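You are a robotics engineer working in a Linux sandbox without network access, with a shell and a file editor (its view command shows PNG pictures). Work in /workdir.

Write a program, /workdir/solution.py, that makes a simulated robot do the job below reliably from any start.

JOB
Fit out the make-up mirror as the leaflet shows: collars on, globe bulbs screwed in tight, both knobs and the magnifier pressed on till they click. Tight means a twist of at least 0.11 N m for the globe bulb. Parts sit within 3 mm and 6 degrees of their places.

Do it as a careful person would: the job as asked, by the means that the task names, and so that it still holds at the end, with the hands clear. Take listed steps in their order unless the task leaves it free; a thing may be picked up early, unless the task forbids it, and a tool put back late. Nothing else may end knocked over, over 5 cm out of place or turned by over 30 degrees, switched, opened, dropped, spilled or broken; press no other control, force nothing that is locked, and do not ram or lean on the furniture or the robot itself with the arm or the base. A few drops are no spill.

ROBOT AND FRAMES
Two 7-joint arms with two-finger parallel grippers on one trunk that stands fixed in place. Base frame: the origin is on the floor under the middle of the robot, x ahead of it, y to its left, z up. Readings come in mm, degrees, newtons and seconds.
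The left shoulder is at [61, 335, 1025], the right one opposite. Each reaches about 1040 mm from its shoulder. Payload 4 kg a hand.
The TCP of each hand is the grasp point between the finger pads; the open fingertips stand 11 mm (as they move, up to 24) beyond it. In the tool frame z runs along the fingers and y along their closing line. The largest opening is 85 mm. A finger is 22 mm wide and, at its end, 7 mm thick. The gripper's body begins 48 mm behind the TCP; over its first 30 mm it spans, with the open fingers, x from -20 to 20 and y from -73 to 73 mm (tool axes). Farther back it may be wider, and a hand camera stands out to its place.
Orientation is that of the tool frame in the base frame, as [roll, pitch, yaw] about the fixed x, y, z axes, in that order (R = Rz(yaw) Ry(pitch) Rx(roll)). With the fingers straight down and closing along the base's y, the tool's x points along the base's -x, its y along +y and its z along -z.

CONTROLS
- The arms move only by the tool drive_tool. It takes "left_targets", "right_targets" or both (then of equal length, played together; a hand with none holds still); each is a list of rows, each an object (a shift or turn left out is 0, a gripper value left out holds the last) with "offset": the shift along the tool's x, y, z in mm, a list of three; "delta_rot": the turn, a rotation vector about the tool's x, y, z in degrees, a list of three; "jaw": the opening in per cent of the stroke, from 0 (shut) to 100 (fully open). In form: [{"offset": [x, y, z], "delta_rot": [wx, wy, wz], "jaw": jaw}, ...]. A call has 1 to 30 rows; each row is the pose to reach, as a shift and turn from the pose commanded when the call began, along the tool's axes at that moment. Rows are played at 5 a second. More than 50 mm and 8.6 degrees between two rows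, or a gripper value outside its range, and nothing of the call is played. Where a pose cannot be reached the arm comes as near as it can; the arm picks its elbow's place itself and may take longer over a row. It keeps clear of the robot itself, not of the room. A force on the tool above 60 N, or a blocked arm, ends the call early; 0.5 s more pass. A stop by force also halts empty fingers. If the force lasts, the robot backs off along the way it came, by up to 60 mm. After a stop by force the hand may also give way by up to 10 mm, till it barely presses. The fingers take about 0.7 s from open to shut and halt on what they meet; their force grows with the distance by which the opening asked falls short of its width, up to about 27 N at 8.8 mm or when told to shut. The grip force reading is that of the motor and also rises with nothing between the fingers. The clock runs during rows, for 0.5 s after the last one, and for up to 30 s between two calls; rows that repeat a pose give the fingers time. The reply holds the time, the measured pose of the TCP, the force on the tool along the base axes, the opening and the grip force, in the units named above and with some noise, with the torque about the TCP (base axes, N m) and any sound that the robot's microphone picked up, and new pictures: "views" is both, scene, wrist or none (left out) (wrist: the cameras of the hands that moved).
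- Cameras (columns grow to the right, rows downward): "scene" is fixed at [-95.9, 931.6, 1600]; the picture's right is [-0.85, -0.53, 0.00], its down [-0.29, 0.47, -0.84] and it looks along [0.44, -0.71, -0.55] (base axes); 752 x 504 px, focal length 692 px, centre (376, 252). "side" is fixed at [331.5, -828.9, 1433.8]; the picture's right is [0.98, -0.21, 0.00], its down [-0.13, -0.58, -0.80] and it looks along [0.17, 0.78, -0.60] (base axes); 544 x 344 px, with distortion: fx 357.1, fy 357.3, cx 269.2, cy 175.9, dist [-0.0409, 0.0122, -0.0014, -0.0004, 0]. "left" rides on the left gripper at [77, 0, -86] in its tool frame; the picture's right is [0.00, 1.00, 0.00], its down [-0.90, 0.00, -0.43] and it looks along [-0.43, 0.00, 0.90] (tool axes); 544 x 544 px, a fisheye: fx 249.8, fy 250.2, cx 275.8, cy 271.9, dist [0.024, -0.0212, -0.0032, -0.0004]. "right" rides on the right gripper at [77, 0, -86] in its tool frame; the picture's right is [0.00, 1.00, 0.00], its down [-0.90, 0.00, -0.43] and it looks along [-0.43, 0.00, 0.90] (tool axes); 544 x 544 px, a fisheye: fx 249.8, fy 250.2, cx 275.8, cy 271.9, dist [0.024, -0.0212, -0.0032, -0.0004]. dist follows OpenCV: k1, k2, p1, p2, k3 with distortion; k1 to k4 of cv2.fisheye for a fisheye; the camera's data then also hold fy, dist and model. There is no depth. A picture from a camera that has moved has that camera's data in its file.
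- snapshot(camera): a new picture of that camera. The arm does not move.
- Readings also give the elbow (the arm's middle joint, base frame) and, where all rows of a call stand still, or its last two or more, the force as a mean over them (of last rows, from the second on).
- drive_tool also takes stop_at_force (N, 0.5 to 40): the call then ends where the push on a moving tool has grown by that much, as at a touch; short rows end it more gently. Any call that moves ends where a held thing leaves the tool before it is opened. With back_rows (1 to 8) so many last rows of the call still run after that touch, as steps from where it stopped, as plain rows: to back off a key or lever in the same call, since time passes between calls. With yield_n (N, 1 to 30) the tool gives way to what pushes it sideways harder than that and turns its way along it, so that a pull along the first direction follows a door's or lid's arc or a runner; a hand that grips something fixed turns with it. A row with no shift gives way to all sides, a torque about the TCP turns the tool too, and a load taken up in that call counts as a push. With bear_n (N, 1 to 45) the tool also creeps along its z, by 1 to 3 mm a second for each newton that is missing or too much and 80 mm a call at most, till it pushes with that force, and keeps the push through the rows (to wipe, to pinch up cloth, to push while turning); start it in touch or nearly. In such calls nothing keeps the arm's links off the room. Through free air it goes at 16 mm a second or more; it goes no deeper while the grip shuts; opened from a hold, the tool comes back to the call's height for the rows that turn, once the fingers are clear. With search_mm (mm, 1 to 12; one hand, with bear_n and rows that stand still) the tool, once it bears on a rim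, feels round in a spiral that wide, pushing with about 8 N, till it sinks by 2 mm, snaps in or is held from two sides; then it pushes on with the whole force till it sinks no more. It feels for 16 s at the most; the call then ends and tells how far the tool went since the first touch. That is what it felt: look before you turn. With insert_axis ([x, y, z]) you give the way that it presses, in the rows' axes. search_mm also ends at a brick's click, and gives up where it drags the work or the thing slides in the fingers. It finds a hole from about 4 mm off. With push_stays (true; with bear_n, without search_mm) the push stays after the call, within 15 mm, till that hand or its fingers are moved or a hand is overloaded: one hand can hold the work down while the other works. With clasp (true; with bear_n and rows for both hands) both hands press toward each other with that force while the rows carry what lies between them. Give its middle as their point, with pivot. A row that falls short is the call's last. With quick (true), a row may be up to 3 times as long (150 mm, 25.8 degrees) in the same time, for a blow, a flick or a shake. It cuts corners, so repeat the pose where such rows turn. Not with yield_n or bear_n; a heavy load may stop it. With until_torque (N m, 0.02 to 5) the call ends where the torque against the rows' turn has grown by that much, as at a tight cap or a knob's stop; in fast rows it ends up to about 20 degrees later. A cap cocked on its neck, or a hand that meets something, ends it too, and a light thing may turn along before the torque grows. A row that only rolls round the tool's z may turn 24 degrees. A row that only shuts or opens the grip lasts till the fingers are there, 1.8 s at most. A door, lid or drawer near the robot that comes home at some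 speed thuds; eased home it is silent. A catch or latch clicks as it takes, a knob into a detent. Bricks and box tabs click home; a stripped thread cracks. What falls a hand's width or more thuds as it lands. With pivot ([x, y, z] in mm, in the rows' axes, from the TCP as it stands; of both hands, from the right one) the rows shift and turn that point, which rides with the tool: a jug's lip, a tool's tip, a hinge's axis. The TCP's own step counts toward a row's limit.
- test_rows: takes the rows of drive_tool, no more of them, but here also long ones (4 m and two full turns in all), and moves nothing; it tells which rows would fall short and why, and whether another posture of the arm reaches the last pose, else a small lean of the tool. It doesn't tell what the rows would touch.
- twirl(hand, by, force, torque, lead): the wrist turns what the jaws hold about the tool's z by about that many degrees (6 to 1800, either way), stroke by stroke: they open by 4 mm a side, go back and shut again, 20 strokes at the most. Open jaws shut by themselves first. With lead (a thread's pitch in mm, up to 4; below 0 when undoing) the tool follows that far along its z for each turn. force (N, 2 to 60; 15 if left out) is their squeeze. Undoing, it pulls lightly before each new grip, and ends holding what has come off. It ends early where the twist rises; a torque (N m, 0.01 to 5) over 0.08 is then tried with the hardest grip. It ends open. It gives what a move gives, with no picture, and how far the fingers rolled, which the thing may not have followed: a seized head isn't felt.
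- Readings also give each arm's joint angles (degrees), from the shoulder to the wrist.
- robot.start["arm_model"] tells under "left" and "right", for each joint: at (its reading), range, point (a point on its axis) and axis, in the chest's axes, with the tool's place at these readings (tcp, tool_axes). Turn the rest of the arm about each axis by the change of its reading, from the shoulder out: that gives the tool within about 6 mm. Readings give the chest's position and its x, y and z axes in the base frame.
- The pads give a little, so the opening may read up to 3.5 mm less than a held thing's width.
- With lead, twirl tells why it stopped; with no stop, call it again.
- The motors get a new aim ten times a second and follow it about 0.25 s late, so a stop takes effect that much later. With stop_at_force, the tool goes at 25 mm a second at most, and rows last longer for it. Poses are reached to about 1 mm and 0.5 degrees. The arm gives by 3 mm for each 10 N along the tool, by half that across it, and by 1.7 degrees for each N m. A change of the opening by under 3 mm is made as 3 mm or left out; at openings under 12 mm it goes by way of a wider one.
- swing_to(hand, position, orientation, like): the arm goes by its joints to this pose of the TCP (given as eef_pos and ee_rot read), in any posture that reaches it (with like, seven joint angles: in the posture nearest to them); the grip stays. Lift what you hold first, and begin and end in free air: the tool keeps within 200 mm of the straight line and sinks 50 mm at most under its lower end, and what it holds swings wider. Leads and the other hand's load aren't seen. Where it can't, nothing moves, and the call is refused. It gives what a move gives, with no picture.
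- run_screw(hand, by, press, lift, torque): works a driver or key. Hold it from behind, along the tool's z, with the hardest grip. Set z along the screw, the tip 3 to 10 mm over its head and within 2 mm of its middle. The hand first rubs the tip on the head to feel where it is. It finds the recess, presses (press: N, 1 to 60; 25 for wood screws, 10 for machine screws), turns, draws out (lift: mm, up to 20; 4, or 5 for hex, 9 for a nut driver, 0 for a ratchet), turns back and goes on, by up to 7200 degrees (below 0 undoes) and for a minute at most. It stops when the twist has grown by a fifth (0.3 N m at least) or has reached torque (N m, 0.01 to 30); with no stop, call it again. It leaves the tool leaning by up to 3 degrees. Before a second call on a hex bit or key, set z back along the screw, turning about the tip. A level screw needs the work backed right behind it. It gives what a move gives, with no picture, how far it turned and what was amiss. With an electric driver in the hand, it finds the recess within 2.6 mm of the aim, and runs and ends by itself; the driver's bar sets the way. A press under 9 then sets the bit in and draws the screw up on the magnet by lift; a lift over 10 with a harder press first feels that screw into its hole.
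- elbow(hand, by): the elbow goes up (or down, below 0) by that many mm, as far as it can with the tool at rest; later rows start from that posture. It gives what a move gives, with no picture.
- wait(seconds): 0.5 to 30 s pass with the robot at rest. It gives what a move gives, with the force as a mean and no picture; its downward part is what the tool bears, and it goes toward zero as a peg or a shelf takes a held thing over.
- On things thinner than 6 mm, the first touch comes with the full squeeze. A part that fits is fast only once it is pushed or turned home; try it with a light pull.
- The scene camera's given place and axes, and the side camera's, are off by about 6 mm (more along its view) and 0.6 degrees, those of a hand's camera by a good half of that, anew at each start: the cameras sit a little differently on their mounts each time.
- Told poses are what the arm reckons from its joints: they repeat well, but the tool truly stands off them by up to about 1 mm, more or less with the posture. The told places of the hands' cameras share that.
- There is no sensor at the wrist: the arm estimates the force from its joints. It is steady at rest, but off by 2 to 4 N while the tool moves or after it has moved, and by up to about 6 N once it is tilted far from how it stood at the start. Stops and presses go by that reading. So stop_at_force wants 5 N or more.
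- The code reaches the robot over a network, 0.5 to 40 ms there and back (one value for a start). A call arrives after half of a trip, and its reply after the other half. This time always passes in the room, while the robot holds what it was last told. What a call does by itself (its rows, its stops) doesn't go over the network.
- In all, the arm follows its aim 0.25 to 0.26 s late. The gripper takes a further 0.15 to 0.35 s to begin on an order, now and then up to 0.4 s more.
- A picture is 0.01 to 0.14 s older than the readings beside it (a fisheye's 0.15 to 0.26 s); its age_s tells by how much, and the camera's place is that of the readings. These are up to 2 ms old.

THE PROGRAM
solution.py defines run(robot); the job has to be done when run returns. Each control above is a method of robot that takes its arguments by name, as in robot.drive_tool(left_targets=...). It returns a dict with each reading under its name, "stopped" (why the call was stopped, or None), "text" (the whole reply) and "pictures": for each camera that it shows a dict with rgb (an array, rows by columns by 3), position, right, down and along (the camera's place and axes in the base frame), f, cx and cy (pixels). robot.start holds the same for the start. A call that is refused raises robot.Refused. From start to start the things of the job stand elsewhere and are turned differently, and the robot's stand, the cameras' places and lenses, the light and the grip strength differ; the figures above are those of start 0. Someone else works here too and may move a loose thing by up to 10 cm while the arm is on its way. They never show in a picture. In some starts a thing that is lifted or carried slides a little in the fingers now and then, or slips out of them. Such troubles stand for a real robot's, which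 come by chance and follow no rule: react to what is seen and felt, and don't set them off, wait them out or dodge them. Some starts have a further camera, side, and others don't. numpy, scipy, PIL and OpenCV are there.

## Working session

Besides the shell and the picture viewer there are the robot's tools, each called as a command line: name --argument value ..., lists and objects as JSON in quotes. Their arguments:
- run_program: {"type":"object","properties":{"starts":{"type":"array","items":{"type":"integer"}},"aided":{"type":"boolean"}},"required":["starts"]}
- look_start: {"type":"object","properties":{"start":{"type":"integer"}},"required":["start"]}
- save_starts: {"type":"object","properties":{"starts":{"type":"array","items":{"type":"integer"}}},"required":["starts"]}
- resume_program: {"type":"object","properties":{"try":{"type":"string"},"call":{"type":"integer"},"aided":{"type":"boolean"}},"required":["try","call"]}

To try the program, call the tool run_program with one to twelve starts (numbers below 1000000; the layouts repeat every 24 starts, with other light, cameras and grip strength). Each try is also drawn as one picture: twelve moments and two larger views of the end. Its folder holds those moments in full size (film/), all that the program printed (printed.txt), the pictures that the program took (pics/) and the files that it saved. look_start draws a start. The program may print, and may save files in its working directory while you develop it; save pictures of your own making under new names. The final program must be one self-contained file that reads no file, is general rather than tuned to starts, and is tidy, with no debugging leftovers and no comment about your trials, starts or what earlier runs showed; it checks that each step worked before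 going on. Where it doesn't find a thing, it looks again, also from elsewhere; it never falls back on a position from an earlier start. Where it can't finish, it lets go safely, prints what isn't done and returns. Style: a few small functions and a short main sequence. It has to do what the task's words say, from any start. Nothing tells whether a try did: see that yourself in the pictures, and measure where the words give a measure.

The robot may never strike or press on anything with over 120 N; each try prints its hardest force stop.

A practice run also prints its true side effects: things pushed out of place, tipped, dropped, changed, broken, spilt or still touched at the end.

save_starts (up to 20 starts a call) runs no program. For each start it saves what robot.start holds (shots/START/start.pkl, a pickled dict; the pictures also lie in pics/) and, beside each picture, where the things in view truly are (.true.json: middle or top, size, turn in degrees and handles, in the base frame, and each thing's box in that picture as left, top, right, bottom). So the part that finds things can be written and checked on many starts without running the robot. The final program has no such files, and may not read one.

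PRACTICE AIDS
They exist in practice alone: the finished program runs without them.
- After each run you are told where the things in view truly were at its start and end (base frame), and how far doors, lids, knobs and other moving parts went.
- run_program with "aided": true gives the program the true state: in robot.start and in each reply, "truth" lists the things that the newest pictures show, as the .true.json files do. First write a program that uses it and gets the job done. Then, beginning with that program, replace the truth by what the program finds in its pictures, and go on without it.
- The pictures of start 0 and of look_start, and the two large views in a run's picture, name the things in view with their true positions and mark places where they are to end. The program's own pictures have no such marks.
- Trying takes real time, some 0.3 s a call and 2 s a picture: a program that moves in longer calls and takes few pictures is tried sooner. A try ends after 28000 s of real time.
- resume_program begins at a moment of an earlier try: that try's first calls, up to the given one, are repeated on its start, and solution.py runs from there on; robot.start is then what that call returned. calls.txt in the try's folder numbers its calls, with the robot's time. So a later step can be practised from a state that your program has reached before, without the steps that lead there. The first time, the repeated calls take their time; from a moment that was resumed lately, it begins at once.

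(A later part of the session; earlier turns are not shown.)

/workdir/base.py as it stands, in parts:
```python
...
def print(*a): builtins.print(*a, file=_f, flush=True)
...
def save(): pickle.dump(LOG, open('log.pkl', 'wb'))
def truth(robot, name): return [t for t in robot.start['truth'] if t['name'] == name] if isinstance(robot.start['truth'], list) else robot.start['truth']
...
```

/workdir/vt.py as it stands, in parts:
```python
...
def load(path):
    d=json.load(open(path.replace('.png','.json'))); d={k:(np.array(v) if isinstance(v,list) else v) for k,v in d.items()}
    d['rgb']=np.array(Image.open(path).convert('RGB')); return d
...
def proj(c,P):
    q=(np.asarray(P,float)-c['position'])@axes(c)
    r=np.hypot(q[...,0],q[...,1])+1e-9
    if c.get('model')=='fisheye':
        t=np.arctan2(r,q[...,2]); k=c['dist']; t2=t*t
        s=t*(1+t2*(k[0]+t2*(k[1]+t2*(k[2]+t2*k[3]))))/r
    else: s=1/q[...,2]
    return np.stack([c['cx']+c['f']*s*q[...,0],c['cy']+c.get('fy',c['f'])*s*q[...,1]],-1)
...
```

View /workdir/v/a.png

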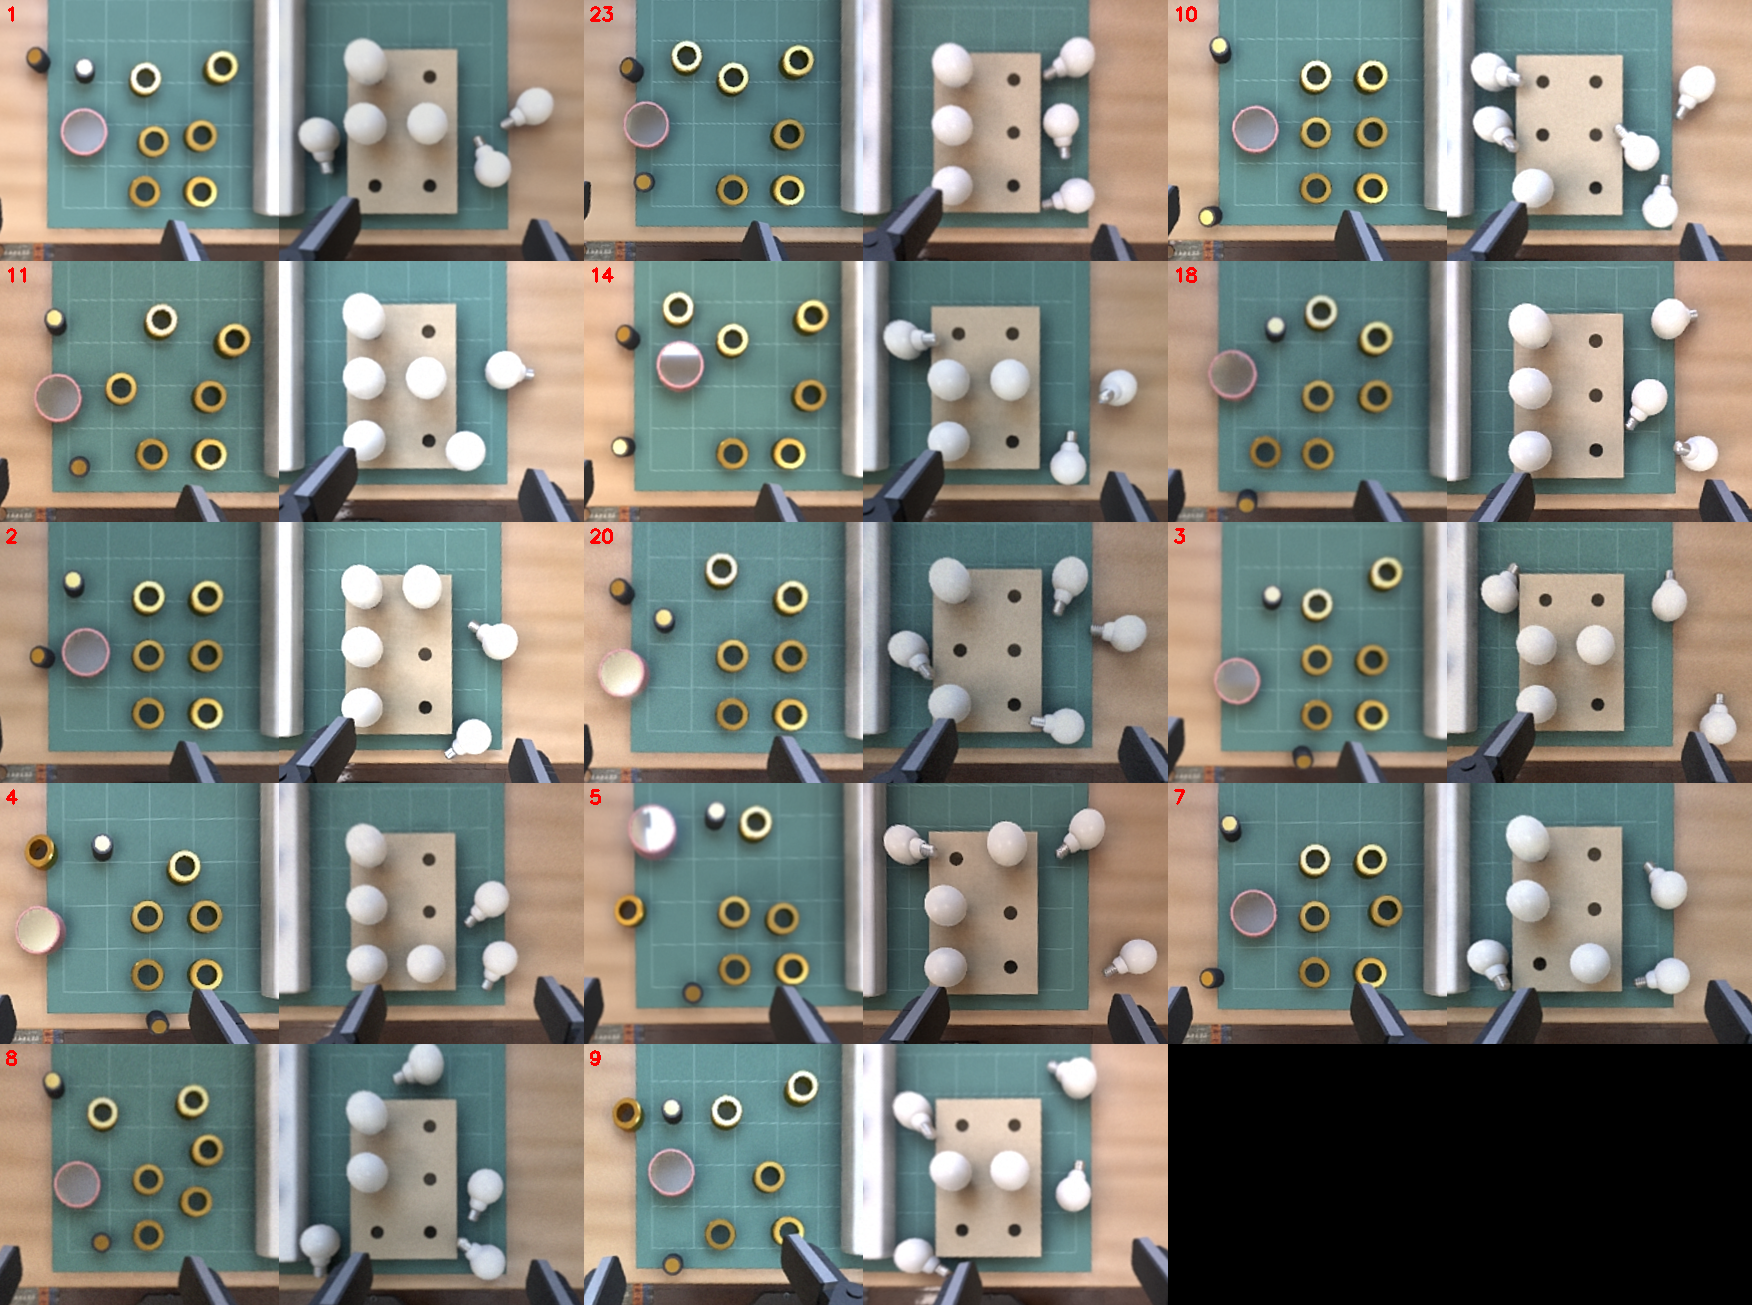

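```bash
cd /workdir && ls && cat base.py && cat vt.py geo.py g1.py
```

```text
base.py
cal0.npy
ex1.py
ex2.py
ex3.py
ex4.py
ex5.py
ex6.py
ex7.py
g1.py
g2.py
g3.py
geo.py
lm.py
mont.py
pics
runs
shots
solution.py
start0
tab.py
v
vt.py
import numpy as np, cv2, pickle, builtins
_f = open('out.txt', 'w')
def print(*a): builtins.print(*a, file=_f, flush=True)
from scipy.spatial.transform import Rotation as Rot

TOP = np.diag([1.0, -1.0, -1.0])
def rz(d): return Rot.from_euler('z', d, degrees=True).as_matrix()
def ry(d): return Rot.from_euler('y', d, degrees=True).as_matrix()
def rx(d): return Rot.from_euler('x', d, degrees=True).as_matrix()
def ori(heading, tilt, roll=0): return rz(heading) @ ry(-tilt) @ TOP @ rz(roll)

class Arm:
    def __init__(s, robot, side):
        s.robot, s.side = robot, side
        s.sign = 1 if side == 'left' else -1
        s.shoulder = np.array([61, 335 * s.sign, 1025.])
        s.take(robot.start)
    def take(s, r):
        s.r = r
        s.p = np.array(r[s.side + '_eef_pos'], float)
        s.R = Rot.from_euler('xyz', r[s.side + '_ee_rot'], degrees=True).as_matrix()
        s.width = r[s.side + '_width']; s.force = np.array(r[s.side + '_force'])
        s.q = np.array(r[s.side + '_joint angles'])
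        return r
    def rows(s, p, R=None, jaw=None, step=45, turn=8):
        R = s.R if R is None else R
        d = s.R.T @ (np.array(p, float) - s.p); w = Rot.from_matrix(s.R.T @ R).as_rotvec(degrees=True)
        n = max(1, int(np.ceil(max(np.linalg.norm(d) / step, np.linalg.norm(w) / turn))))
        out = [dict(offset=(d * k / n).tolist(), delta_rot=(w * k / n).tolist()) for k in range(1, n + 1)]
        if jaw is not None:
            for o in out: o['jaw'] = jaw / 0.85
        return out
    def drive(s, rows, **kw):
        return s.take(s.robot.drive_tool(**{s.side + '_targets': rows}, **kw))
    def go(s, p, R=None, jaw=None, step=45, turn=8, hold=0, **kw):
        while True:
            rows = s.rows(p, R, jaw, step, turn)
            rows += rows[-1:] * hold
            r = s.drive(rows[:30], **kw)
            if len(rows) <= 30 or r['stopped']: return r
    def fine(s, p, R, **kw):
        s.go(p, R, hold=2, **kw)
        if np.linalg.norm(s.p - p) > 0.4: s.go(p, R, hold=2)
    def flip(s):
        n = 8; a = -s.sign * np.sign(s.q[6]) * 170
        s.drive([dict(delta_rot=[0, 0, a * k / n]) for k in range(1, n + 1)])
    def heading(s, p): return np.degrees(np.arctan2(p[1] - s.shoulder[1], p[0] - s.shoulder[0]))
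    def jaw(s, mm, **kw):
        return s.drive([dict(jaw=mm / 0.85)], **kw)
    def snap(s, tag=''):
        pic = s.robot.snapshot(camera=s.side)['pictures'][s.side]
        LOG.append(dict(pic, tag=tag, side=s.side, p=s.p.copy(), R=s.R.copy(), width=s.width))
        return pic
    def show(s, tag=''):
        print(tag, s.side, 't', s.r['clock'], 'p', s.p, 'rot', s.r[s.side + '_ee_rot'], 'w', s.width, 'F', s.force, 'M', s.r[s.side+'_moment'], 'q', s.q, 'stop', s.r['stopped'])
        known = ('clock', 'left_', 'right_', 'chest', 'left joints', 'right joints')
        for l in s.r['text'].split('\n'):
            if l and not l.startswith(known): print('     >', l)
LOG = []; np.set_printoptions(precision=1, suppress=True)
def save(): pickle.dump(LOG, open('log.pkl', 'wb'))
def truth(robot, name): return [t for t in robot.start['truth'] if t['name'] == name] if isinstance(robot.start['truth'], list) else robot.start['truth']
def tip(w): return 11 + 0.94 * (np.sqrt(57.15**2 - (w / 2 - 4.8)**2) - 43)
Z = np.array([0, 0, 1.])
def hold_pose(foot, R, tilt, w, c):
    corner = R @ np.array([-11, 0, tip(w)])
    fwd = np.cross(Z, R[:, 1])
    return np.array(foot, float) + c * Z - corner - fwd * 11 * np.cos(np.radians(tilt)) * max(0, 1 - tilt / 45)
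def globe_pose(c, R, a=9): return np.array(c, float) - R[:, 2] * (tip(40) - a)
def mz(A): return np.array(A.r[A.side + '_moment']) @ A.R[:, 2]
CAM = np.array([77, 0, -86.])
def reach(A, p, R): return np.linalg.norm(p - 309.5 * R[:, 2] - A.shoulder)
def swing(A, p, R):
    w = p - 309.5 * R[:, 2]
    like = [-A.sign * A.heading(w), 30, 0, 90, 0, 40, 0]
    try:
        A.take(A.robot.swing_to(hand=A.side, position=np.array(p, float).tolist(), orientation=Rot.from_matrix(R).as_euler('xyz', degrees=True).tolist(), like=like))
    except A.robot.Refused as e:
        print('refused', e); A.go(p, R)
def view_pose(A, target, dist, tilt, roll=0, up=12):
    target = np.array(target, float)
    for t in range(tilt, 70, 3):
        R = ori(A.heading(target), t, roll)
        aim = R @ ry(-25.4 + up) @ Z
        p = target - dist * aim - R @ CAM
        if reach(A, p, R) < 715: break
    return p, R
import numpy as np, cv2, json
from PIL import Image
def load(path):
    d=json.load(open(path.replace('.png','.json'))); d={k:(np.array(v) if isinstance(v,list) else v) for k,v in d.items()}
    d['rgb']=np.array(Image.open(path).convert('RGB')); return d
def axes(c):
    M=np.stack([c['right'],c['down'],c['along']],1); u,_,v=np.linalg.svd(M); return u@v
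def proj(c,P):
    q=(np.asarray(P,float)-c['position'])@axes(c)
    r=np.hypot(q[...,0],q[...,1])+1e-9
    if c.get('model')=='fisheye':
        t=np.arctan2(r,q[...,2]); k=c['dist']; t2=t*t
        s=t*(1+t2*(k[0]+t2*(k[1]+t2*(k[2]+t2*k[3]))))/r
    else: s=1/q[...,2]
    return np.stack([c['cx']+c['f']*s*q[...,0],c['cy']+c.get('fy',c['f'])*s*q[...,1]],-1)
def ray(c,uv):
    uv=np.asarray(uv,float); x=(uv[...,0]-c['cx'])/c['f']; y=(uv[...,1]-c['cy'])/c.get('fy',c['f'])
    if c.get('model')=='fisheye':
        r=np.hypot(x,y)+1e-9; t=r.copy(); k=c['dist']
        for _ in range(20):
            t2=t*t; t=r/(1+t2*(k[0]+t2*(k[1]+t2*(k[2]+t2*k[3]))))
        d=np.stack([np.sin(t)*x/r,np.sin(t)*y/r,np.cos(t)],-1)
    else:
        d=np.stack([x,y,np.ones_like(x)],-1); d/=np.linalg.norm(d,axis=-1,keepdims=True)
    return d@axes(c).T
def ortho(c,z,x0,x1,y0,y1,res=1.0):
    xs=np.arange(x1,x0,-res); ys=np.arange(y1,y0,-res)
    X,Y=np.meshgrid(xs,ys,indexing='ij'); uv=proj(c,np.stack([X,Y,np.full_like(X,z)],-1)).astype(np.float32)
    return cv2.remap(c['rgb'],uv[...,0],uv[...,1],cv2.INTER_CUBIC)
def tri(cs,uvs):
    A=np.zeros((3,3));b=np.zeros(3)
    for c,uv in zip(cs,uvs):
        d=ray(c,uv);M=np.eye(3)-np.outer(d,d);A+=M;b+=M@c['position']
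    P=np.linalg.solve(A,b); return P,[np.round(proj(c,P)-uv,1) for c,uv in zip(cs,uvs)]
from vt import *
import pickle
from scipy.spatial.transform import Rotation as Rot
from scipy.optimize import least_squares
from scipy import ndimage as ndi
np.set_printoptions(precision=2,suppress=True,linewidth=150)
def fix(c,x):
    A=axes(c); A2=A@Rot.from_rotvec(x[3:6],degrees=True).as_matrix()
    return dict(c,position=c['position']+A@x[:3],right=A2[:,0],down=A2[:,1],along=A2[:,2])
PH=np.linspace(0,2*np.pi,32,endpoint=False); N=np.stack([np.cos(PH),np.sin(PH),0*PH],1); T=np.stack([-np.sin(PH),np.cos(PH),0*PH],1)
def cyl(c,xy,r,z0,z1,vis=None):
    P=np.array([xy[0],xy[1],0])+r*N
    if vis is None: vis=((c['position']-P)*N).sum(1)>0
    P[:,2]=np.where(vis,z0,z1); return P,vis
def free(uv):
    u,v=uv[...,0],uv[...,1]; du=np.abs(u-276)
    return (np.hypot(u-276,v-272)<265)&~((v>400)|((v>295)&(du>68-(v-295)*0.12)&(du<135+(v-295)*2)))
def meas(c,g,P,Tn,out,span,sign):
    uv=proj(c,P); t=proj(c,P+Tn*.1)-uv; n=np.stack([t[:,1],-t[:,0]],1); n/=np.linalg.norm(n,axis=1,keepdims=True)
    n*=np.sign(((proj(c,P+out*.1)-uv)*n).sum(1))[:,None]
    s=np.arange(-span,span+.01,.25); q=uv[:,None]+n[:,None]*s[None,:,None]
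    v=ndi.map_coordinates(g,[q[...,1],q[...,0]],order=1); d=sign*ndi.gaussian_filter1d(v,3,axis=1,order=1)*4
    k=d.argmax(1); ok=(k>0)&(k<len(s)-1)&free(uv); 
    return uv+n*s[k][:,None],n,ok,d.max(1)
from geo import *
L=[l for l in pickle.load(open('runs/005_start0/log.pkl','rb')) if l['tag']=='cal']
# params: cams 12, sockets 6x2, r, z0,z1
x=np.r_[np.zeros(12),np.array([[572,138],[647,138],[722,138],[572,-98],[647,-98],[722,-98]]).ravel(),11,829,849]
def cam(l,x): return fix(l,x[:6] if l['side']=='left' else x[6:12])
for span in (9,6,3,2):
    obs=[]
    for i,l in enumerate(L):
        c=cam(l,x); g=l['rgb'].astype(np.float32).mean(2)
        for k in range(6):
            P,vis=cyl(c,x[12+2*k:14+2*k],*x[24:27])
            if not free(proj(c,P)).all(): continue
            m,n,ok,st=meas(c,g,P,T,N,span,1); ok&=st>25
            obs.append((i,k,vis,m,n,ok))
    def res(x,split=False):
        cs=[cam(l,x) for l in L]
        r=[(((proj(cs[i],cyl(cs[i],x[12+2*k:14+2*k],*x[24:27],vis)[0])-m)*n).sum(1))[ok] for i,k,vis,m,n,ok in obs]
        return r if split else np.concatenate(r)
    x=least_squares(res,x,loss='soft_l1',f_scale=.5).x
    print(span,len(obs),np.std(res(x)),x[:6],x[6:12],x[24:]); 
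print(x[12:24].reshape(6,2)-[625,20])
r=res(x,True)
for i in range(len(L)):
    rr=[(rk,o[4][o[5]]) for rk,o in zip(r,obs) if o[0]==i]
    a=np.concatenate([q[0] for q in rr]); n=np.concatenate([q[1] for q in rr])
    print(i,len(rr),np.linalg.lstsq(np.c_[n,np.ones(len(n))],a,rcond=None)[0],a.std().round(2))
np.save('cal0.npy',x)
```

```bash
cd /workdir && cat ex7.py && cat lm.py mont.py tab.py && ls runs runs/011_start2 && nproc && free -g
```

```text
import time
def run(robot):
    t0 = time.time()
    T = robot.start['truth']; pickle.dump(T, open('truth.pkl', 'wb'))
    L, R = Arm(robot, 'left'), Arm(robot, 'right')
    m = np.array([t for t in T if 'mirror' in t['name']][0]['centre']) * [1, 1, 0]
    def park(A): swing(A, np.array([450, 430. * A.sign, 1030]), ori(0, 15)); A.show('park')
    def look(A, tag, *a, **k):
        p, O = view_pose(A, *a, **k); A.go(p, O, hold=2); A.show(tag); print('   err', A.p - p); A.snap(tag)
    park(R); park(L)
    for A in (L, R):
        if A is L:
            swing(A, np.array([500., 0, 1050]), ori(-15, 30)); A.show('first'); A.snap('first')
        for dist, tilt, roll in ((240, 15, 70 * A.sign), (230, 25, 0), (240, 15, -70 * A.sign)):
            look(A, 'cal', m + [20, 0, 840], dist, tilt, roll)
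        for dx, dy, tilt in ((-40, 230, 15), (-20, 330, 30), (-40, 430, 15)):
            look(A, 'survey', m + [dx, A.sign * dy, 810], 290, tilt)
        near = [t for t in T if (('bulb' in t['name']) == (A is R)) and 'mirror' not in t['name'] and (t['tilt'] > 0 or 'magn' in t['name'])]
        if A is L: near += [t for t in T if 'collar' in t['name']][:1]
        for t in near[:4]:
            for roll in (-45, 45):
                look(A, 'close', t['centre'], 200, 15, roll, up=0); LOG[-1]['thing'] = t
        A.go(A.p + 40 * Z)
        park(A)
    save(); print('real', time.time() - t0)
import sys,pickle
from PIL import Image
# lm.py log out cols scale idx... [crop=]
a=sys.argv[1:]; crop=None
if a[-1].startswith('crop='): crop=tuple(map(int,a.pop()[5:].split(',')))
L=pickle.load(open(a[0],'rb')); out,cols,sc=a[1],int(a[2]),float(a[3])
idx=[]
for t in a[4:]:
    if t.lstrip('-').isdigit(): idx.append(int(t))
    else: idx+=[i for i,l in enumerate(L) if l['tag']==t]
ims=[Image.fromarray(L[i]['rgb']) for i in idx]
if crop: ims=[i.crop(crop) for i in ims]
ims=[i.resize((int(i.width*sc),int(i.height*sc)),Image.LANCZOS) for i in ims]
w=max(i.width for i in ims);h=max(i.height for i in ims)
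W=Image.new('RGB',(w*cols,h*((len(ims)+cols-1)//cols)))
for k,i in enumerate(ims): W.paste(i,((k%cols)*w,(k//cols)*h))
W.save(out); print(idx)
import sys
from PIL import Image
# mont.py out cols scale [crop=l,t,r,b] files...
out,cols,sc=sys.argv[1],int(sys.argv[2]),float(sys.argv[3]); fs=sys.argv[4:]; crop=None
if fs[0].startswith('crop='): crop=tuple(map(int,fs[0][5:].split(','))); fs=fs[1:]
ims=[Image.open(f).convert('RGB') for f in fs]
if crop: ims=[i.crop(crop) for i in ims]
ims=[i.resize((int(i.width*sc),int(i.height*sc)),Image.LANCZOS) for i in ims]
w=max(i.width for i in ims);h=max(i.height for i in ims)
W=Image.new('RGB',(w*cols,h*((len(ims)+cols-1)//cols)))
for k,i in enumerate(ims): W.paste(i,((k%cols)*w,(k//cols)*h))
W.save(out)
import json,pickle,glob,sys
for s in map(int,sys.argv[1:]):
    st=pickle.load(open(f'shots/{s}/start.pkl','rb'))
    print('==',s,st['left_eef_pos'],st['left_ee_rot'],st['right_eef_pos'],st['right_ee_rot'],st['chest position'],list(st['pictures']))
    seen={}
    for f in glob.glob(f'shots/{s}/pics/*.true.json'):
        for t in json.load(open(f))['things']:
            seen[(t['name'],tuple(t['centre']))]=t
    for k in sorted(seen):
        t=seen[k]; print('  ',t['name'],t['centre'],t['size'],t['yaw'],t['tilt'],t['foot_top_z'],{a:b for a,b in t.items() if a not in('name','centre','size','yaw','tilt','foot_top_z','box')} or '')
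runs:
003_start0
004_start0
005_start0
006_start0
007_start0
008_start0
009_start0
010_start1
010_start23
011_start10
011_start11
011_start14
011_start18
011_start2
011_start20
011_start3
011_start4
011_start5
011_start7
011_start8
011_start9

runs/011_start2:
calls.txt
film
film.png
log.pkl
out.txt
pics
printed.txt
solution.py
truth.pkl
2
               total        used        free      shared  buff/cache   available
Mem:               3           0           2           0           1           3
Swap:              0           0           0
```

```bash
cd /workdir && python lm.py runs/011_start14/log.pkl v/a.png 4 0.75 first cal survey && python lm.py runs/011_start14/log.pkl v/b.png 4 0.75 close && python - <<'E'
import pickle
for t in pickle.load(open('runs/011_start14/truth.pkl','rb')): print(t)
E
```

```text
[0, 1, 2, 3, 15, 16, 17, 4, 5, 6, 18, 19, 20]
[7, 8, 9, 10, 11, 12, 13, 14, 21, 22, 23, 24, 25, 26]
{'name': 'make-up mirror', 'centre': [725.0, -80.0, 827.0], 'size': [300.0, 270.0, 44.0], 'yaw': -90.0, 'tilt': 0, 'foot_top_z': [805.0, 849.0]}
{'name': 'brass collar', 'centre': [615.0, 135.0, 811.0], 'size': [36.0, 36.0, 13.0], 'yaw': -90.0, 'tilt': 0, 'foot_top_z': [805.0, 818.0]}
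{'name': 'brass collar', 'centre': [615.0, 200.0, 811.0], 'size': [36.0, 36.0, 13.0], 'yaw': -90.0, 'tilt': 0, 'foot_top_z': [805.0, 818.0]}
{'name': 'brass collar', 'centre': [682.0, 111.0, 811.0], 'size': [36.0, 36.0, 13.0], 'yaw': 149.0, 'tilt': 0, 'foot_top_z': [805.0, 818.0]}
{'name': 'brass collar', 'centre': [781.0, 262.0, 811.0], 'size': [36.0, 36.0, 13.0], 'yaw': -3.0, 'tilt': 0, 'foot_top_z': [805.0, 818.0]}
{'name': 'brass collar', 'centre': [772.0, 109.0, 811.0], 'size': [36.0, 36.0, 13.0], 'yaw': -47.0, 'tilt': 0, 'foot_top_z': [805.0, 818.0]}
{'name': 'brass collar', 'centre': [745.0, 200.0, 811.0], 'size': [36.0, 36.0, 13.0], 'yaw': -90.0, 'tilt': 0, 'foot_top_z': [805.0, 818.0]}
{'name': 'globe bulb', 'centre': [623.0, -319.0, 841.0], 'size': [40.0, 40.0, 64.0], 'yaw': -90.0, 'tilt': 0, 'foot_top_z': [809.0, 872.0]}
{'name': 'globe bulb', 'centre': [685.0, -319.0, 841.0], 'size': [40.0, 40.0, 64.0], 'yaw': -90.0, 'tilt': 0, 'foot_top_z': [809.0, 872.0]}
{'name': 'globe bulb', 'centre': [737.0, -270.0, 827.0], 'size': [40.0, 40.0, 64.0], 'yaw': 152.0, 'tilt': 103, 'foot_top_z': [794.0, 860.0]}
{'name': 'globe bulb', 'centre': [680.0, -496.0, 828.0], 'size': [40.0, 40.0, 64.0], 'yaw': -102.0, 'tilt': 131, 'foot_top_z': [786.0, 869.0]}
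{'name': 'globe bulb', 'centre': [685.0, -381.0, 841.0], 'size': [40.0, 40.0, 64.0], 'yaw': -90.0, 'tilt': 0, 'foot_top_z': [809.0, 872.0]}
{'name': 'globe bulb', 'centre': [606.0, -446.0, 822.0], 'size': [40.0, 40.0, 64.0], 'yaw': -69.0, 'tilt': 77, 'foot_top_z': [790.0, 854.0]}
{'name': 'dimmer knob', 'centre': [623.0, 326.0, 811.0], 'size': [24.0, 23.0, 17.0], 'yaw': -139.0, 'tilt': 14, 'foot_top_z': [799.0, 824.0]}
{'name': 'dimmer knob', 'centre': [750.0, 321.0, 812.0], 'size': [24.0, 23.0, 17.0], 'yaw': -134.0, 'tilt': 19, 'foot_top_z': [798.0, 826.0]}
{'name': 'spot magnifier', 'centre': [714.0, 260.0, 815.0], 'size': [52.0, 52.0, 20.0], 'yaw': 6.0, 'tilt': 0, 'foot_top_z': [805.0, 825.0]}
```

View /workdir/v/a.png

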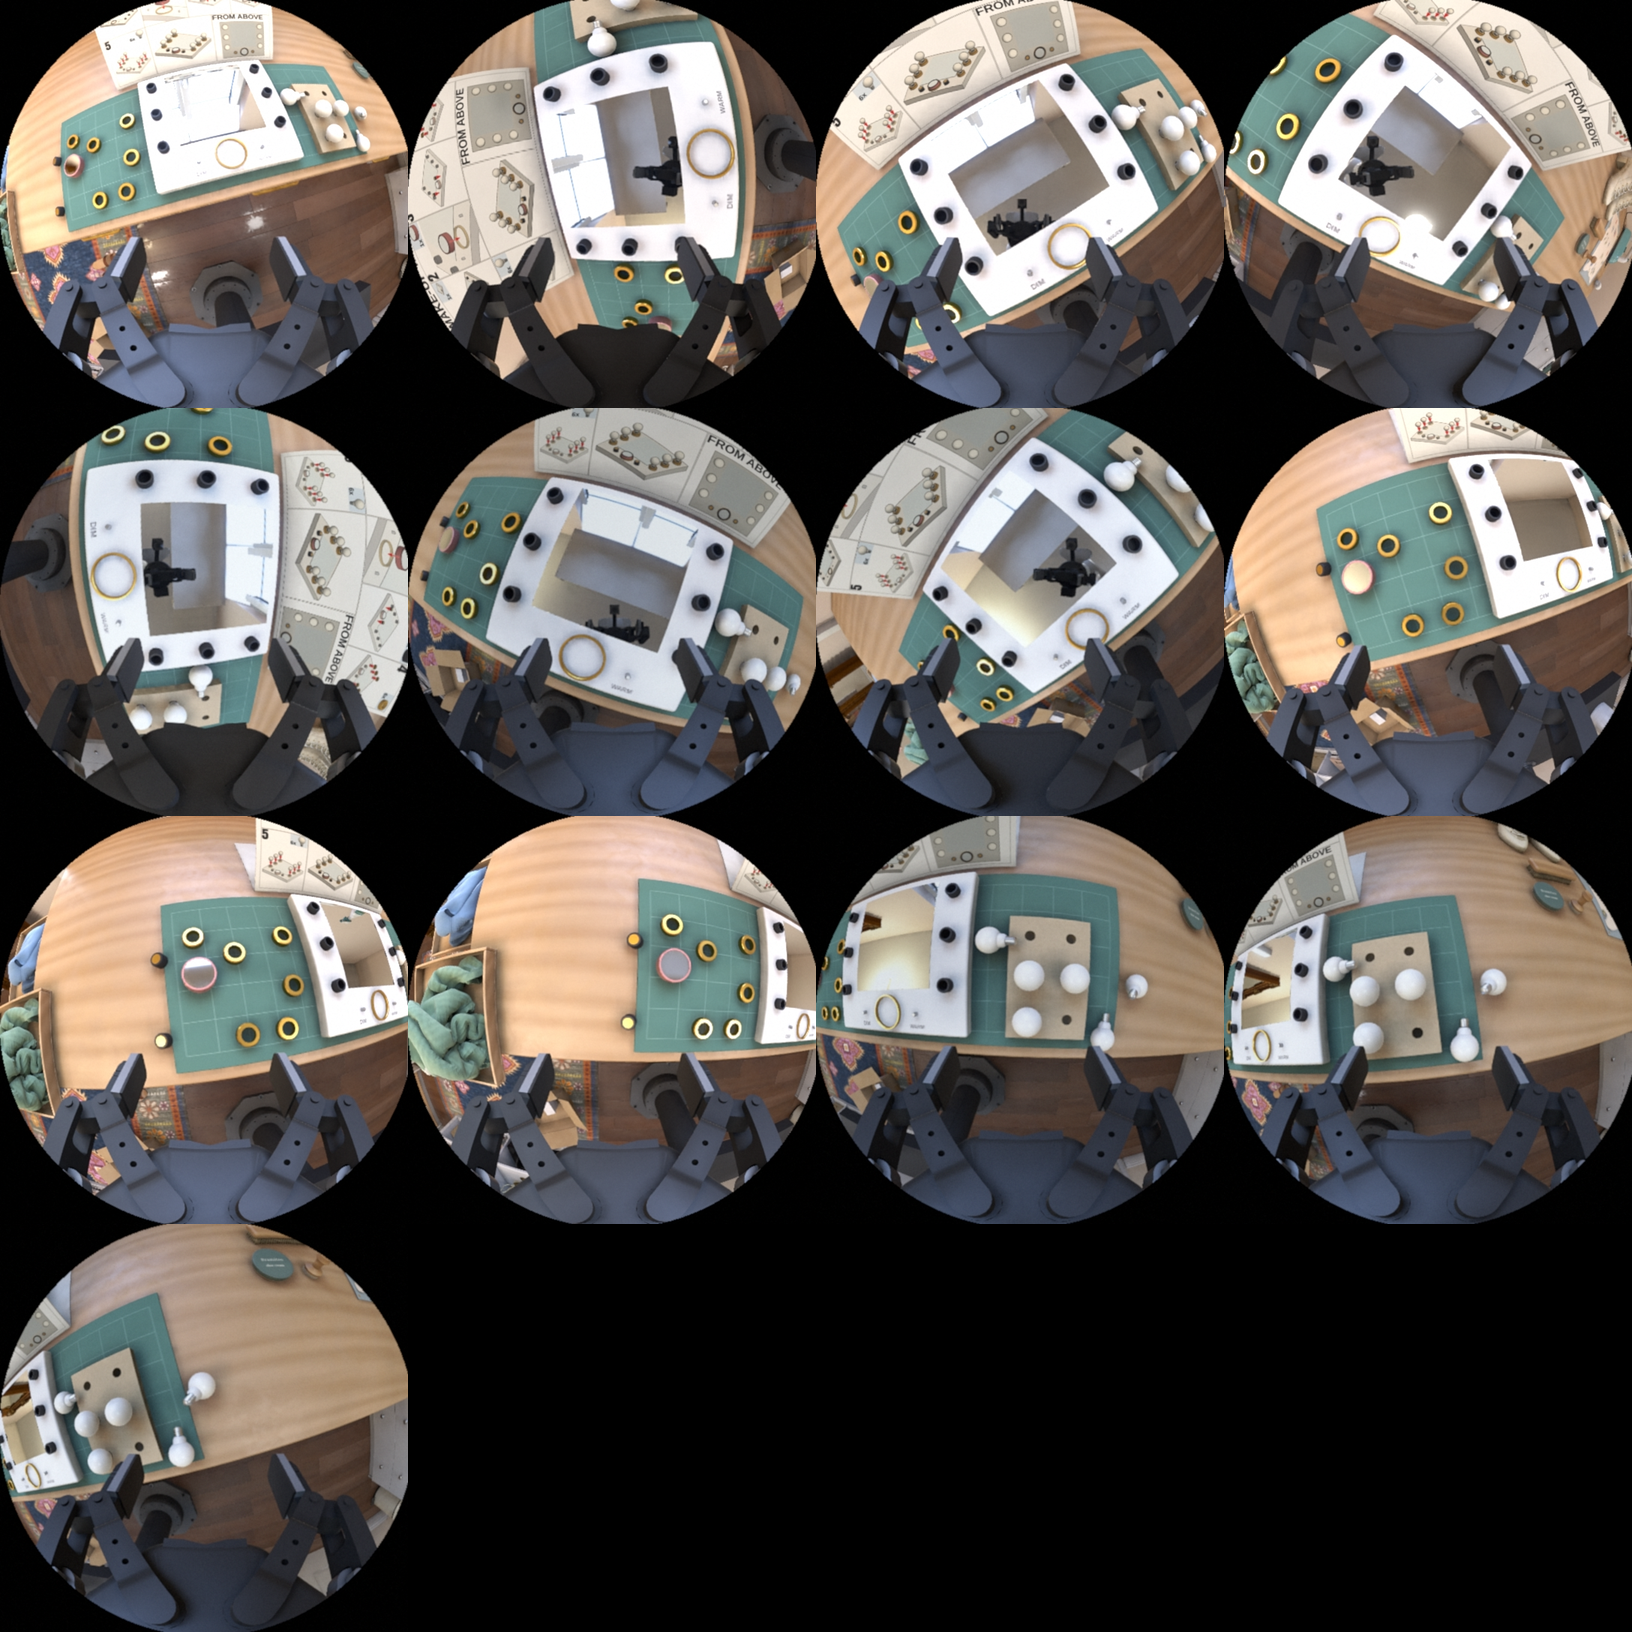

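View /workdir/v/b.png

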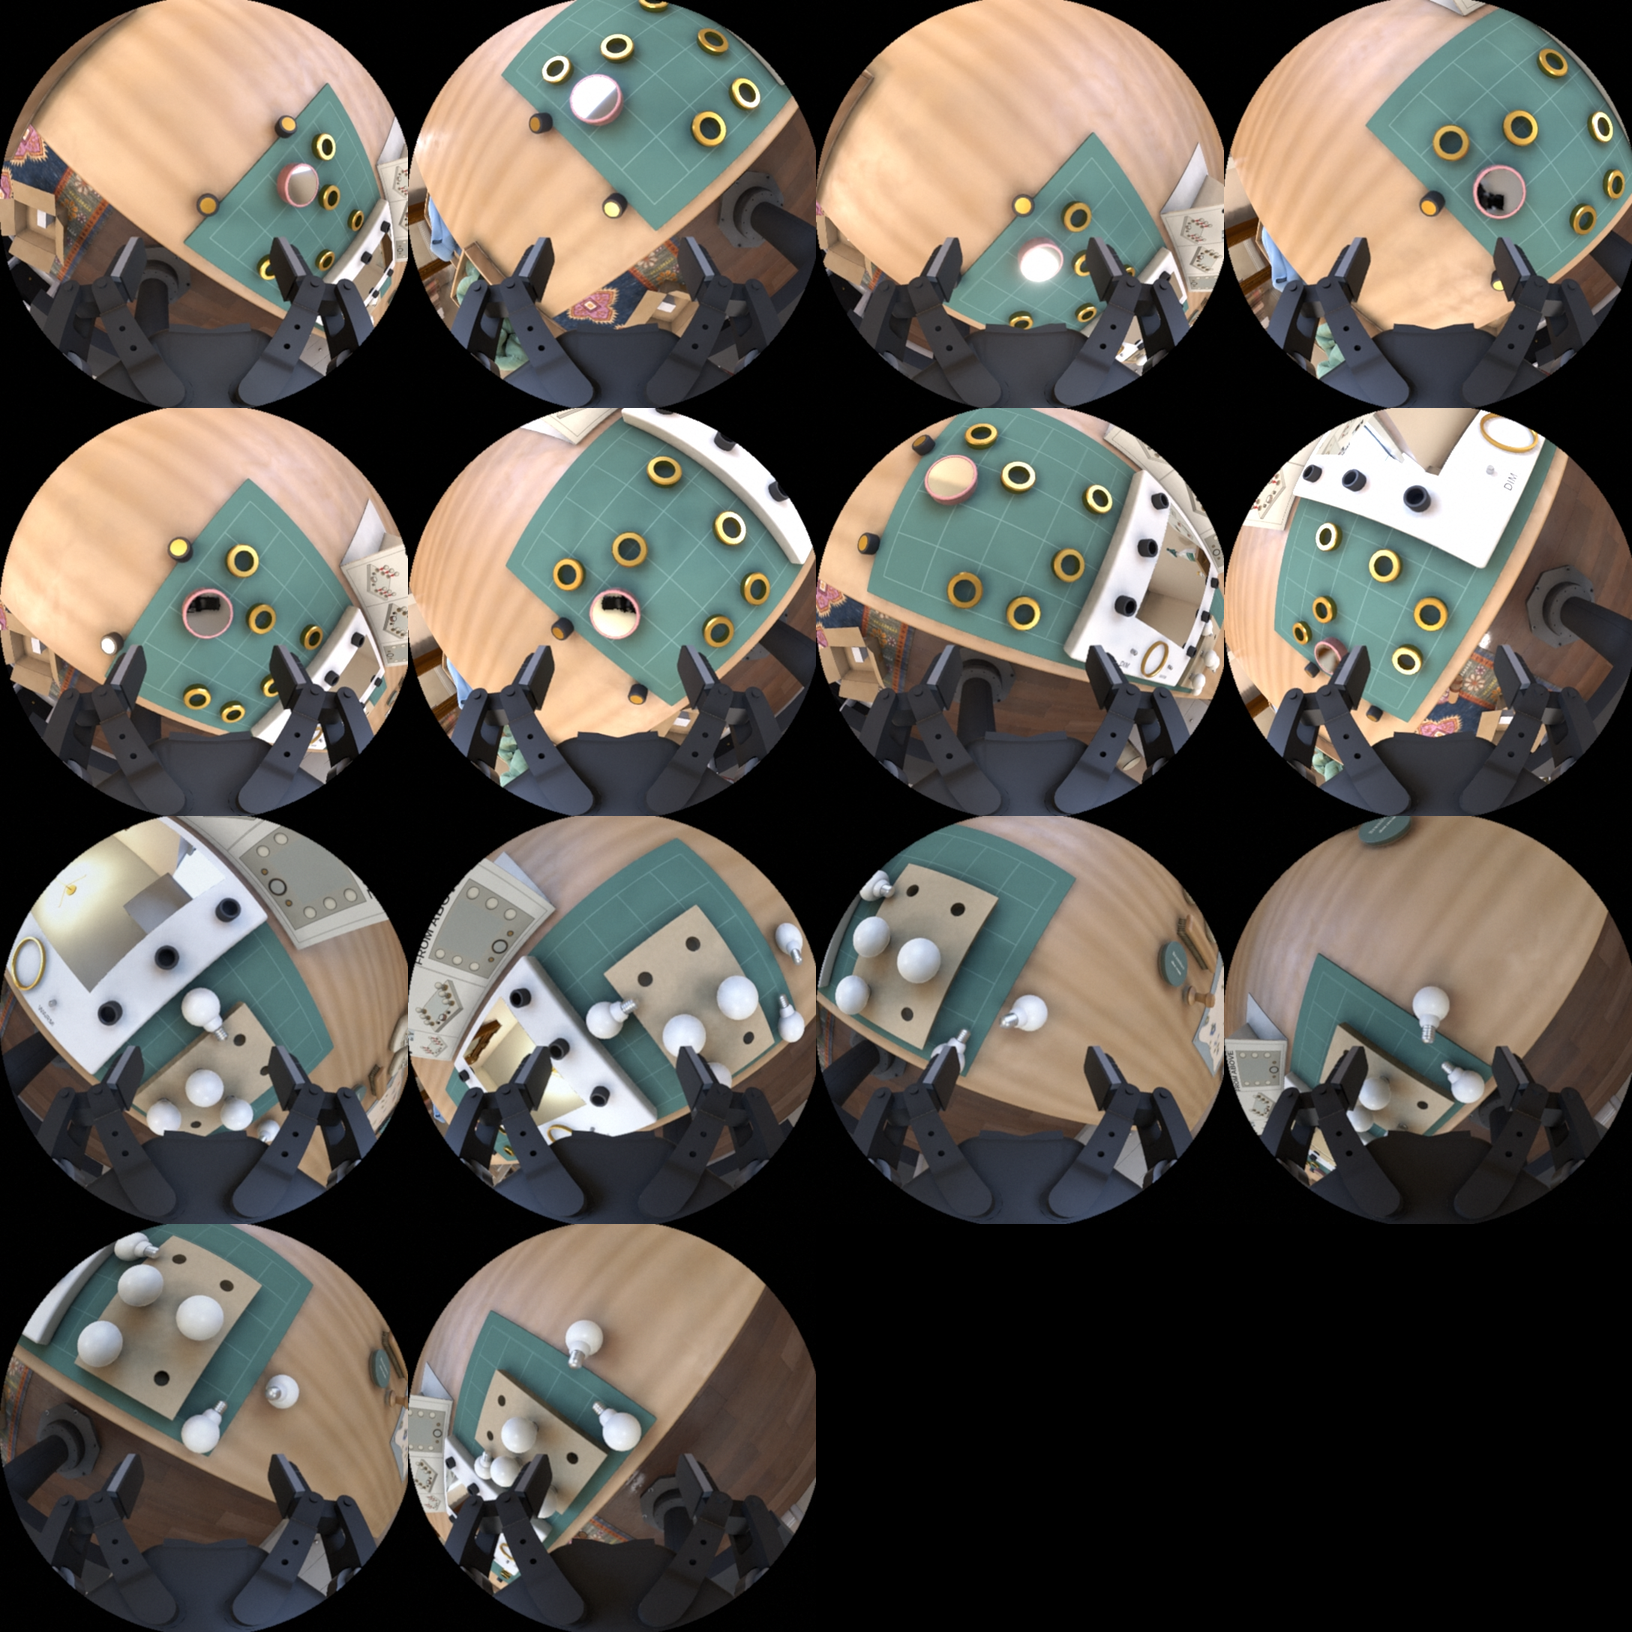

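```bash
cd /workdir && cat > z1.py <<'E'
import glob,pickle,sys
from geo import *
runs=sorted(glob.glob('runs/01[01]_*'))
tiles=[]
for r in runs:
    L=pickle.load(open(r+'/log.pkl','rb'))
    row=[]
    for name in ('knob','collar','magn','bulb'):
        c=[l for l in L if l['tag']=='close' and name in l['thing']['name']]
        n={'knob':2,'collar':2,'magn':1,'bulb':3}[name]
        for k in range(n):
            if k<len(c):
                l=c[k if name!='bulb' else min(2*k,len(c)-1)]; u,v=proj(l,l['thing']['centre']).astype(int); h={'knob':25,'collar':33,'magn':45,'bulb':55}[name]
                row.append(cv2.resize(l['rgb'][v-h:v+h,u-h:u+h],(190,190),interpolation=cv2.INTER_CUBIC))
            else: row.append(np.zeros((190,190,3),np.uint8))
    tiles.append(np.hstack(row))
Image.fromarray(np.vstack(tiles[:8])).save('v/a.png')
E
python z1.py
```

```text
(no output)
```

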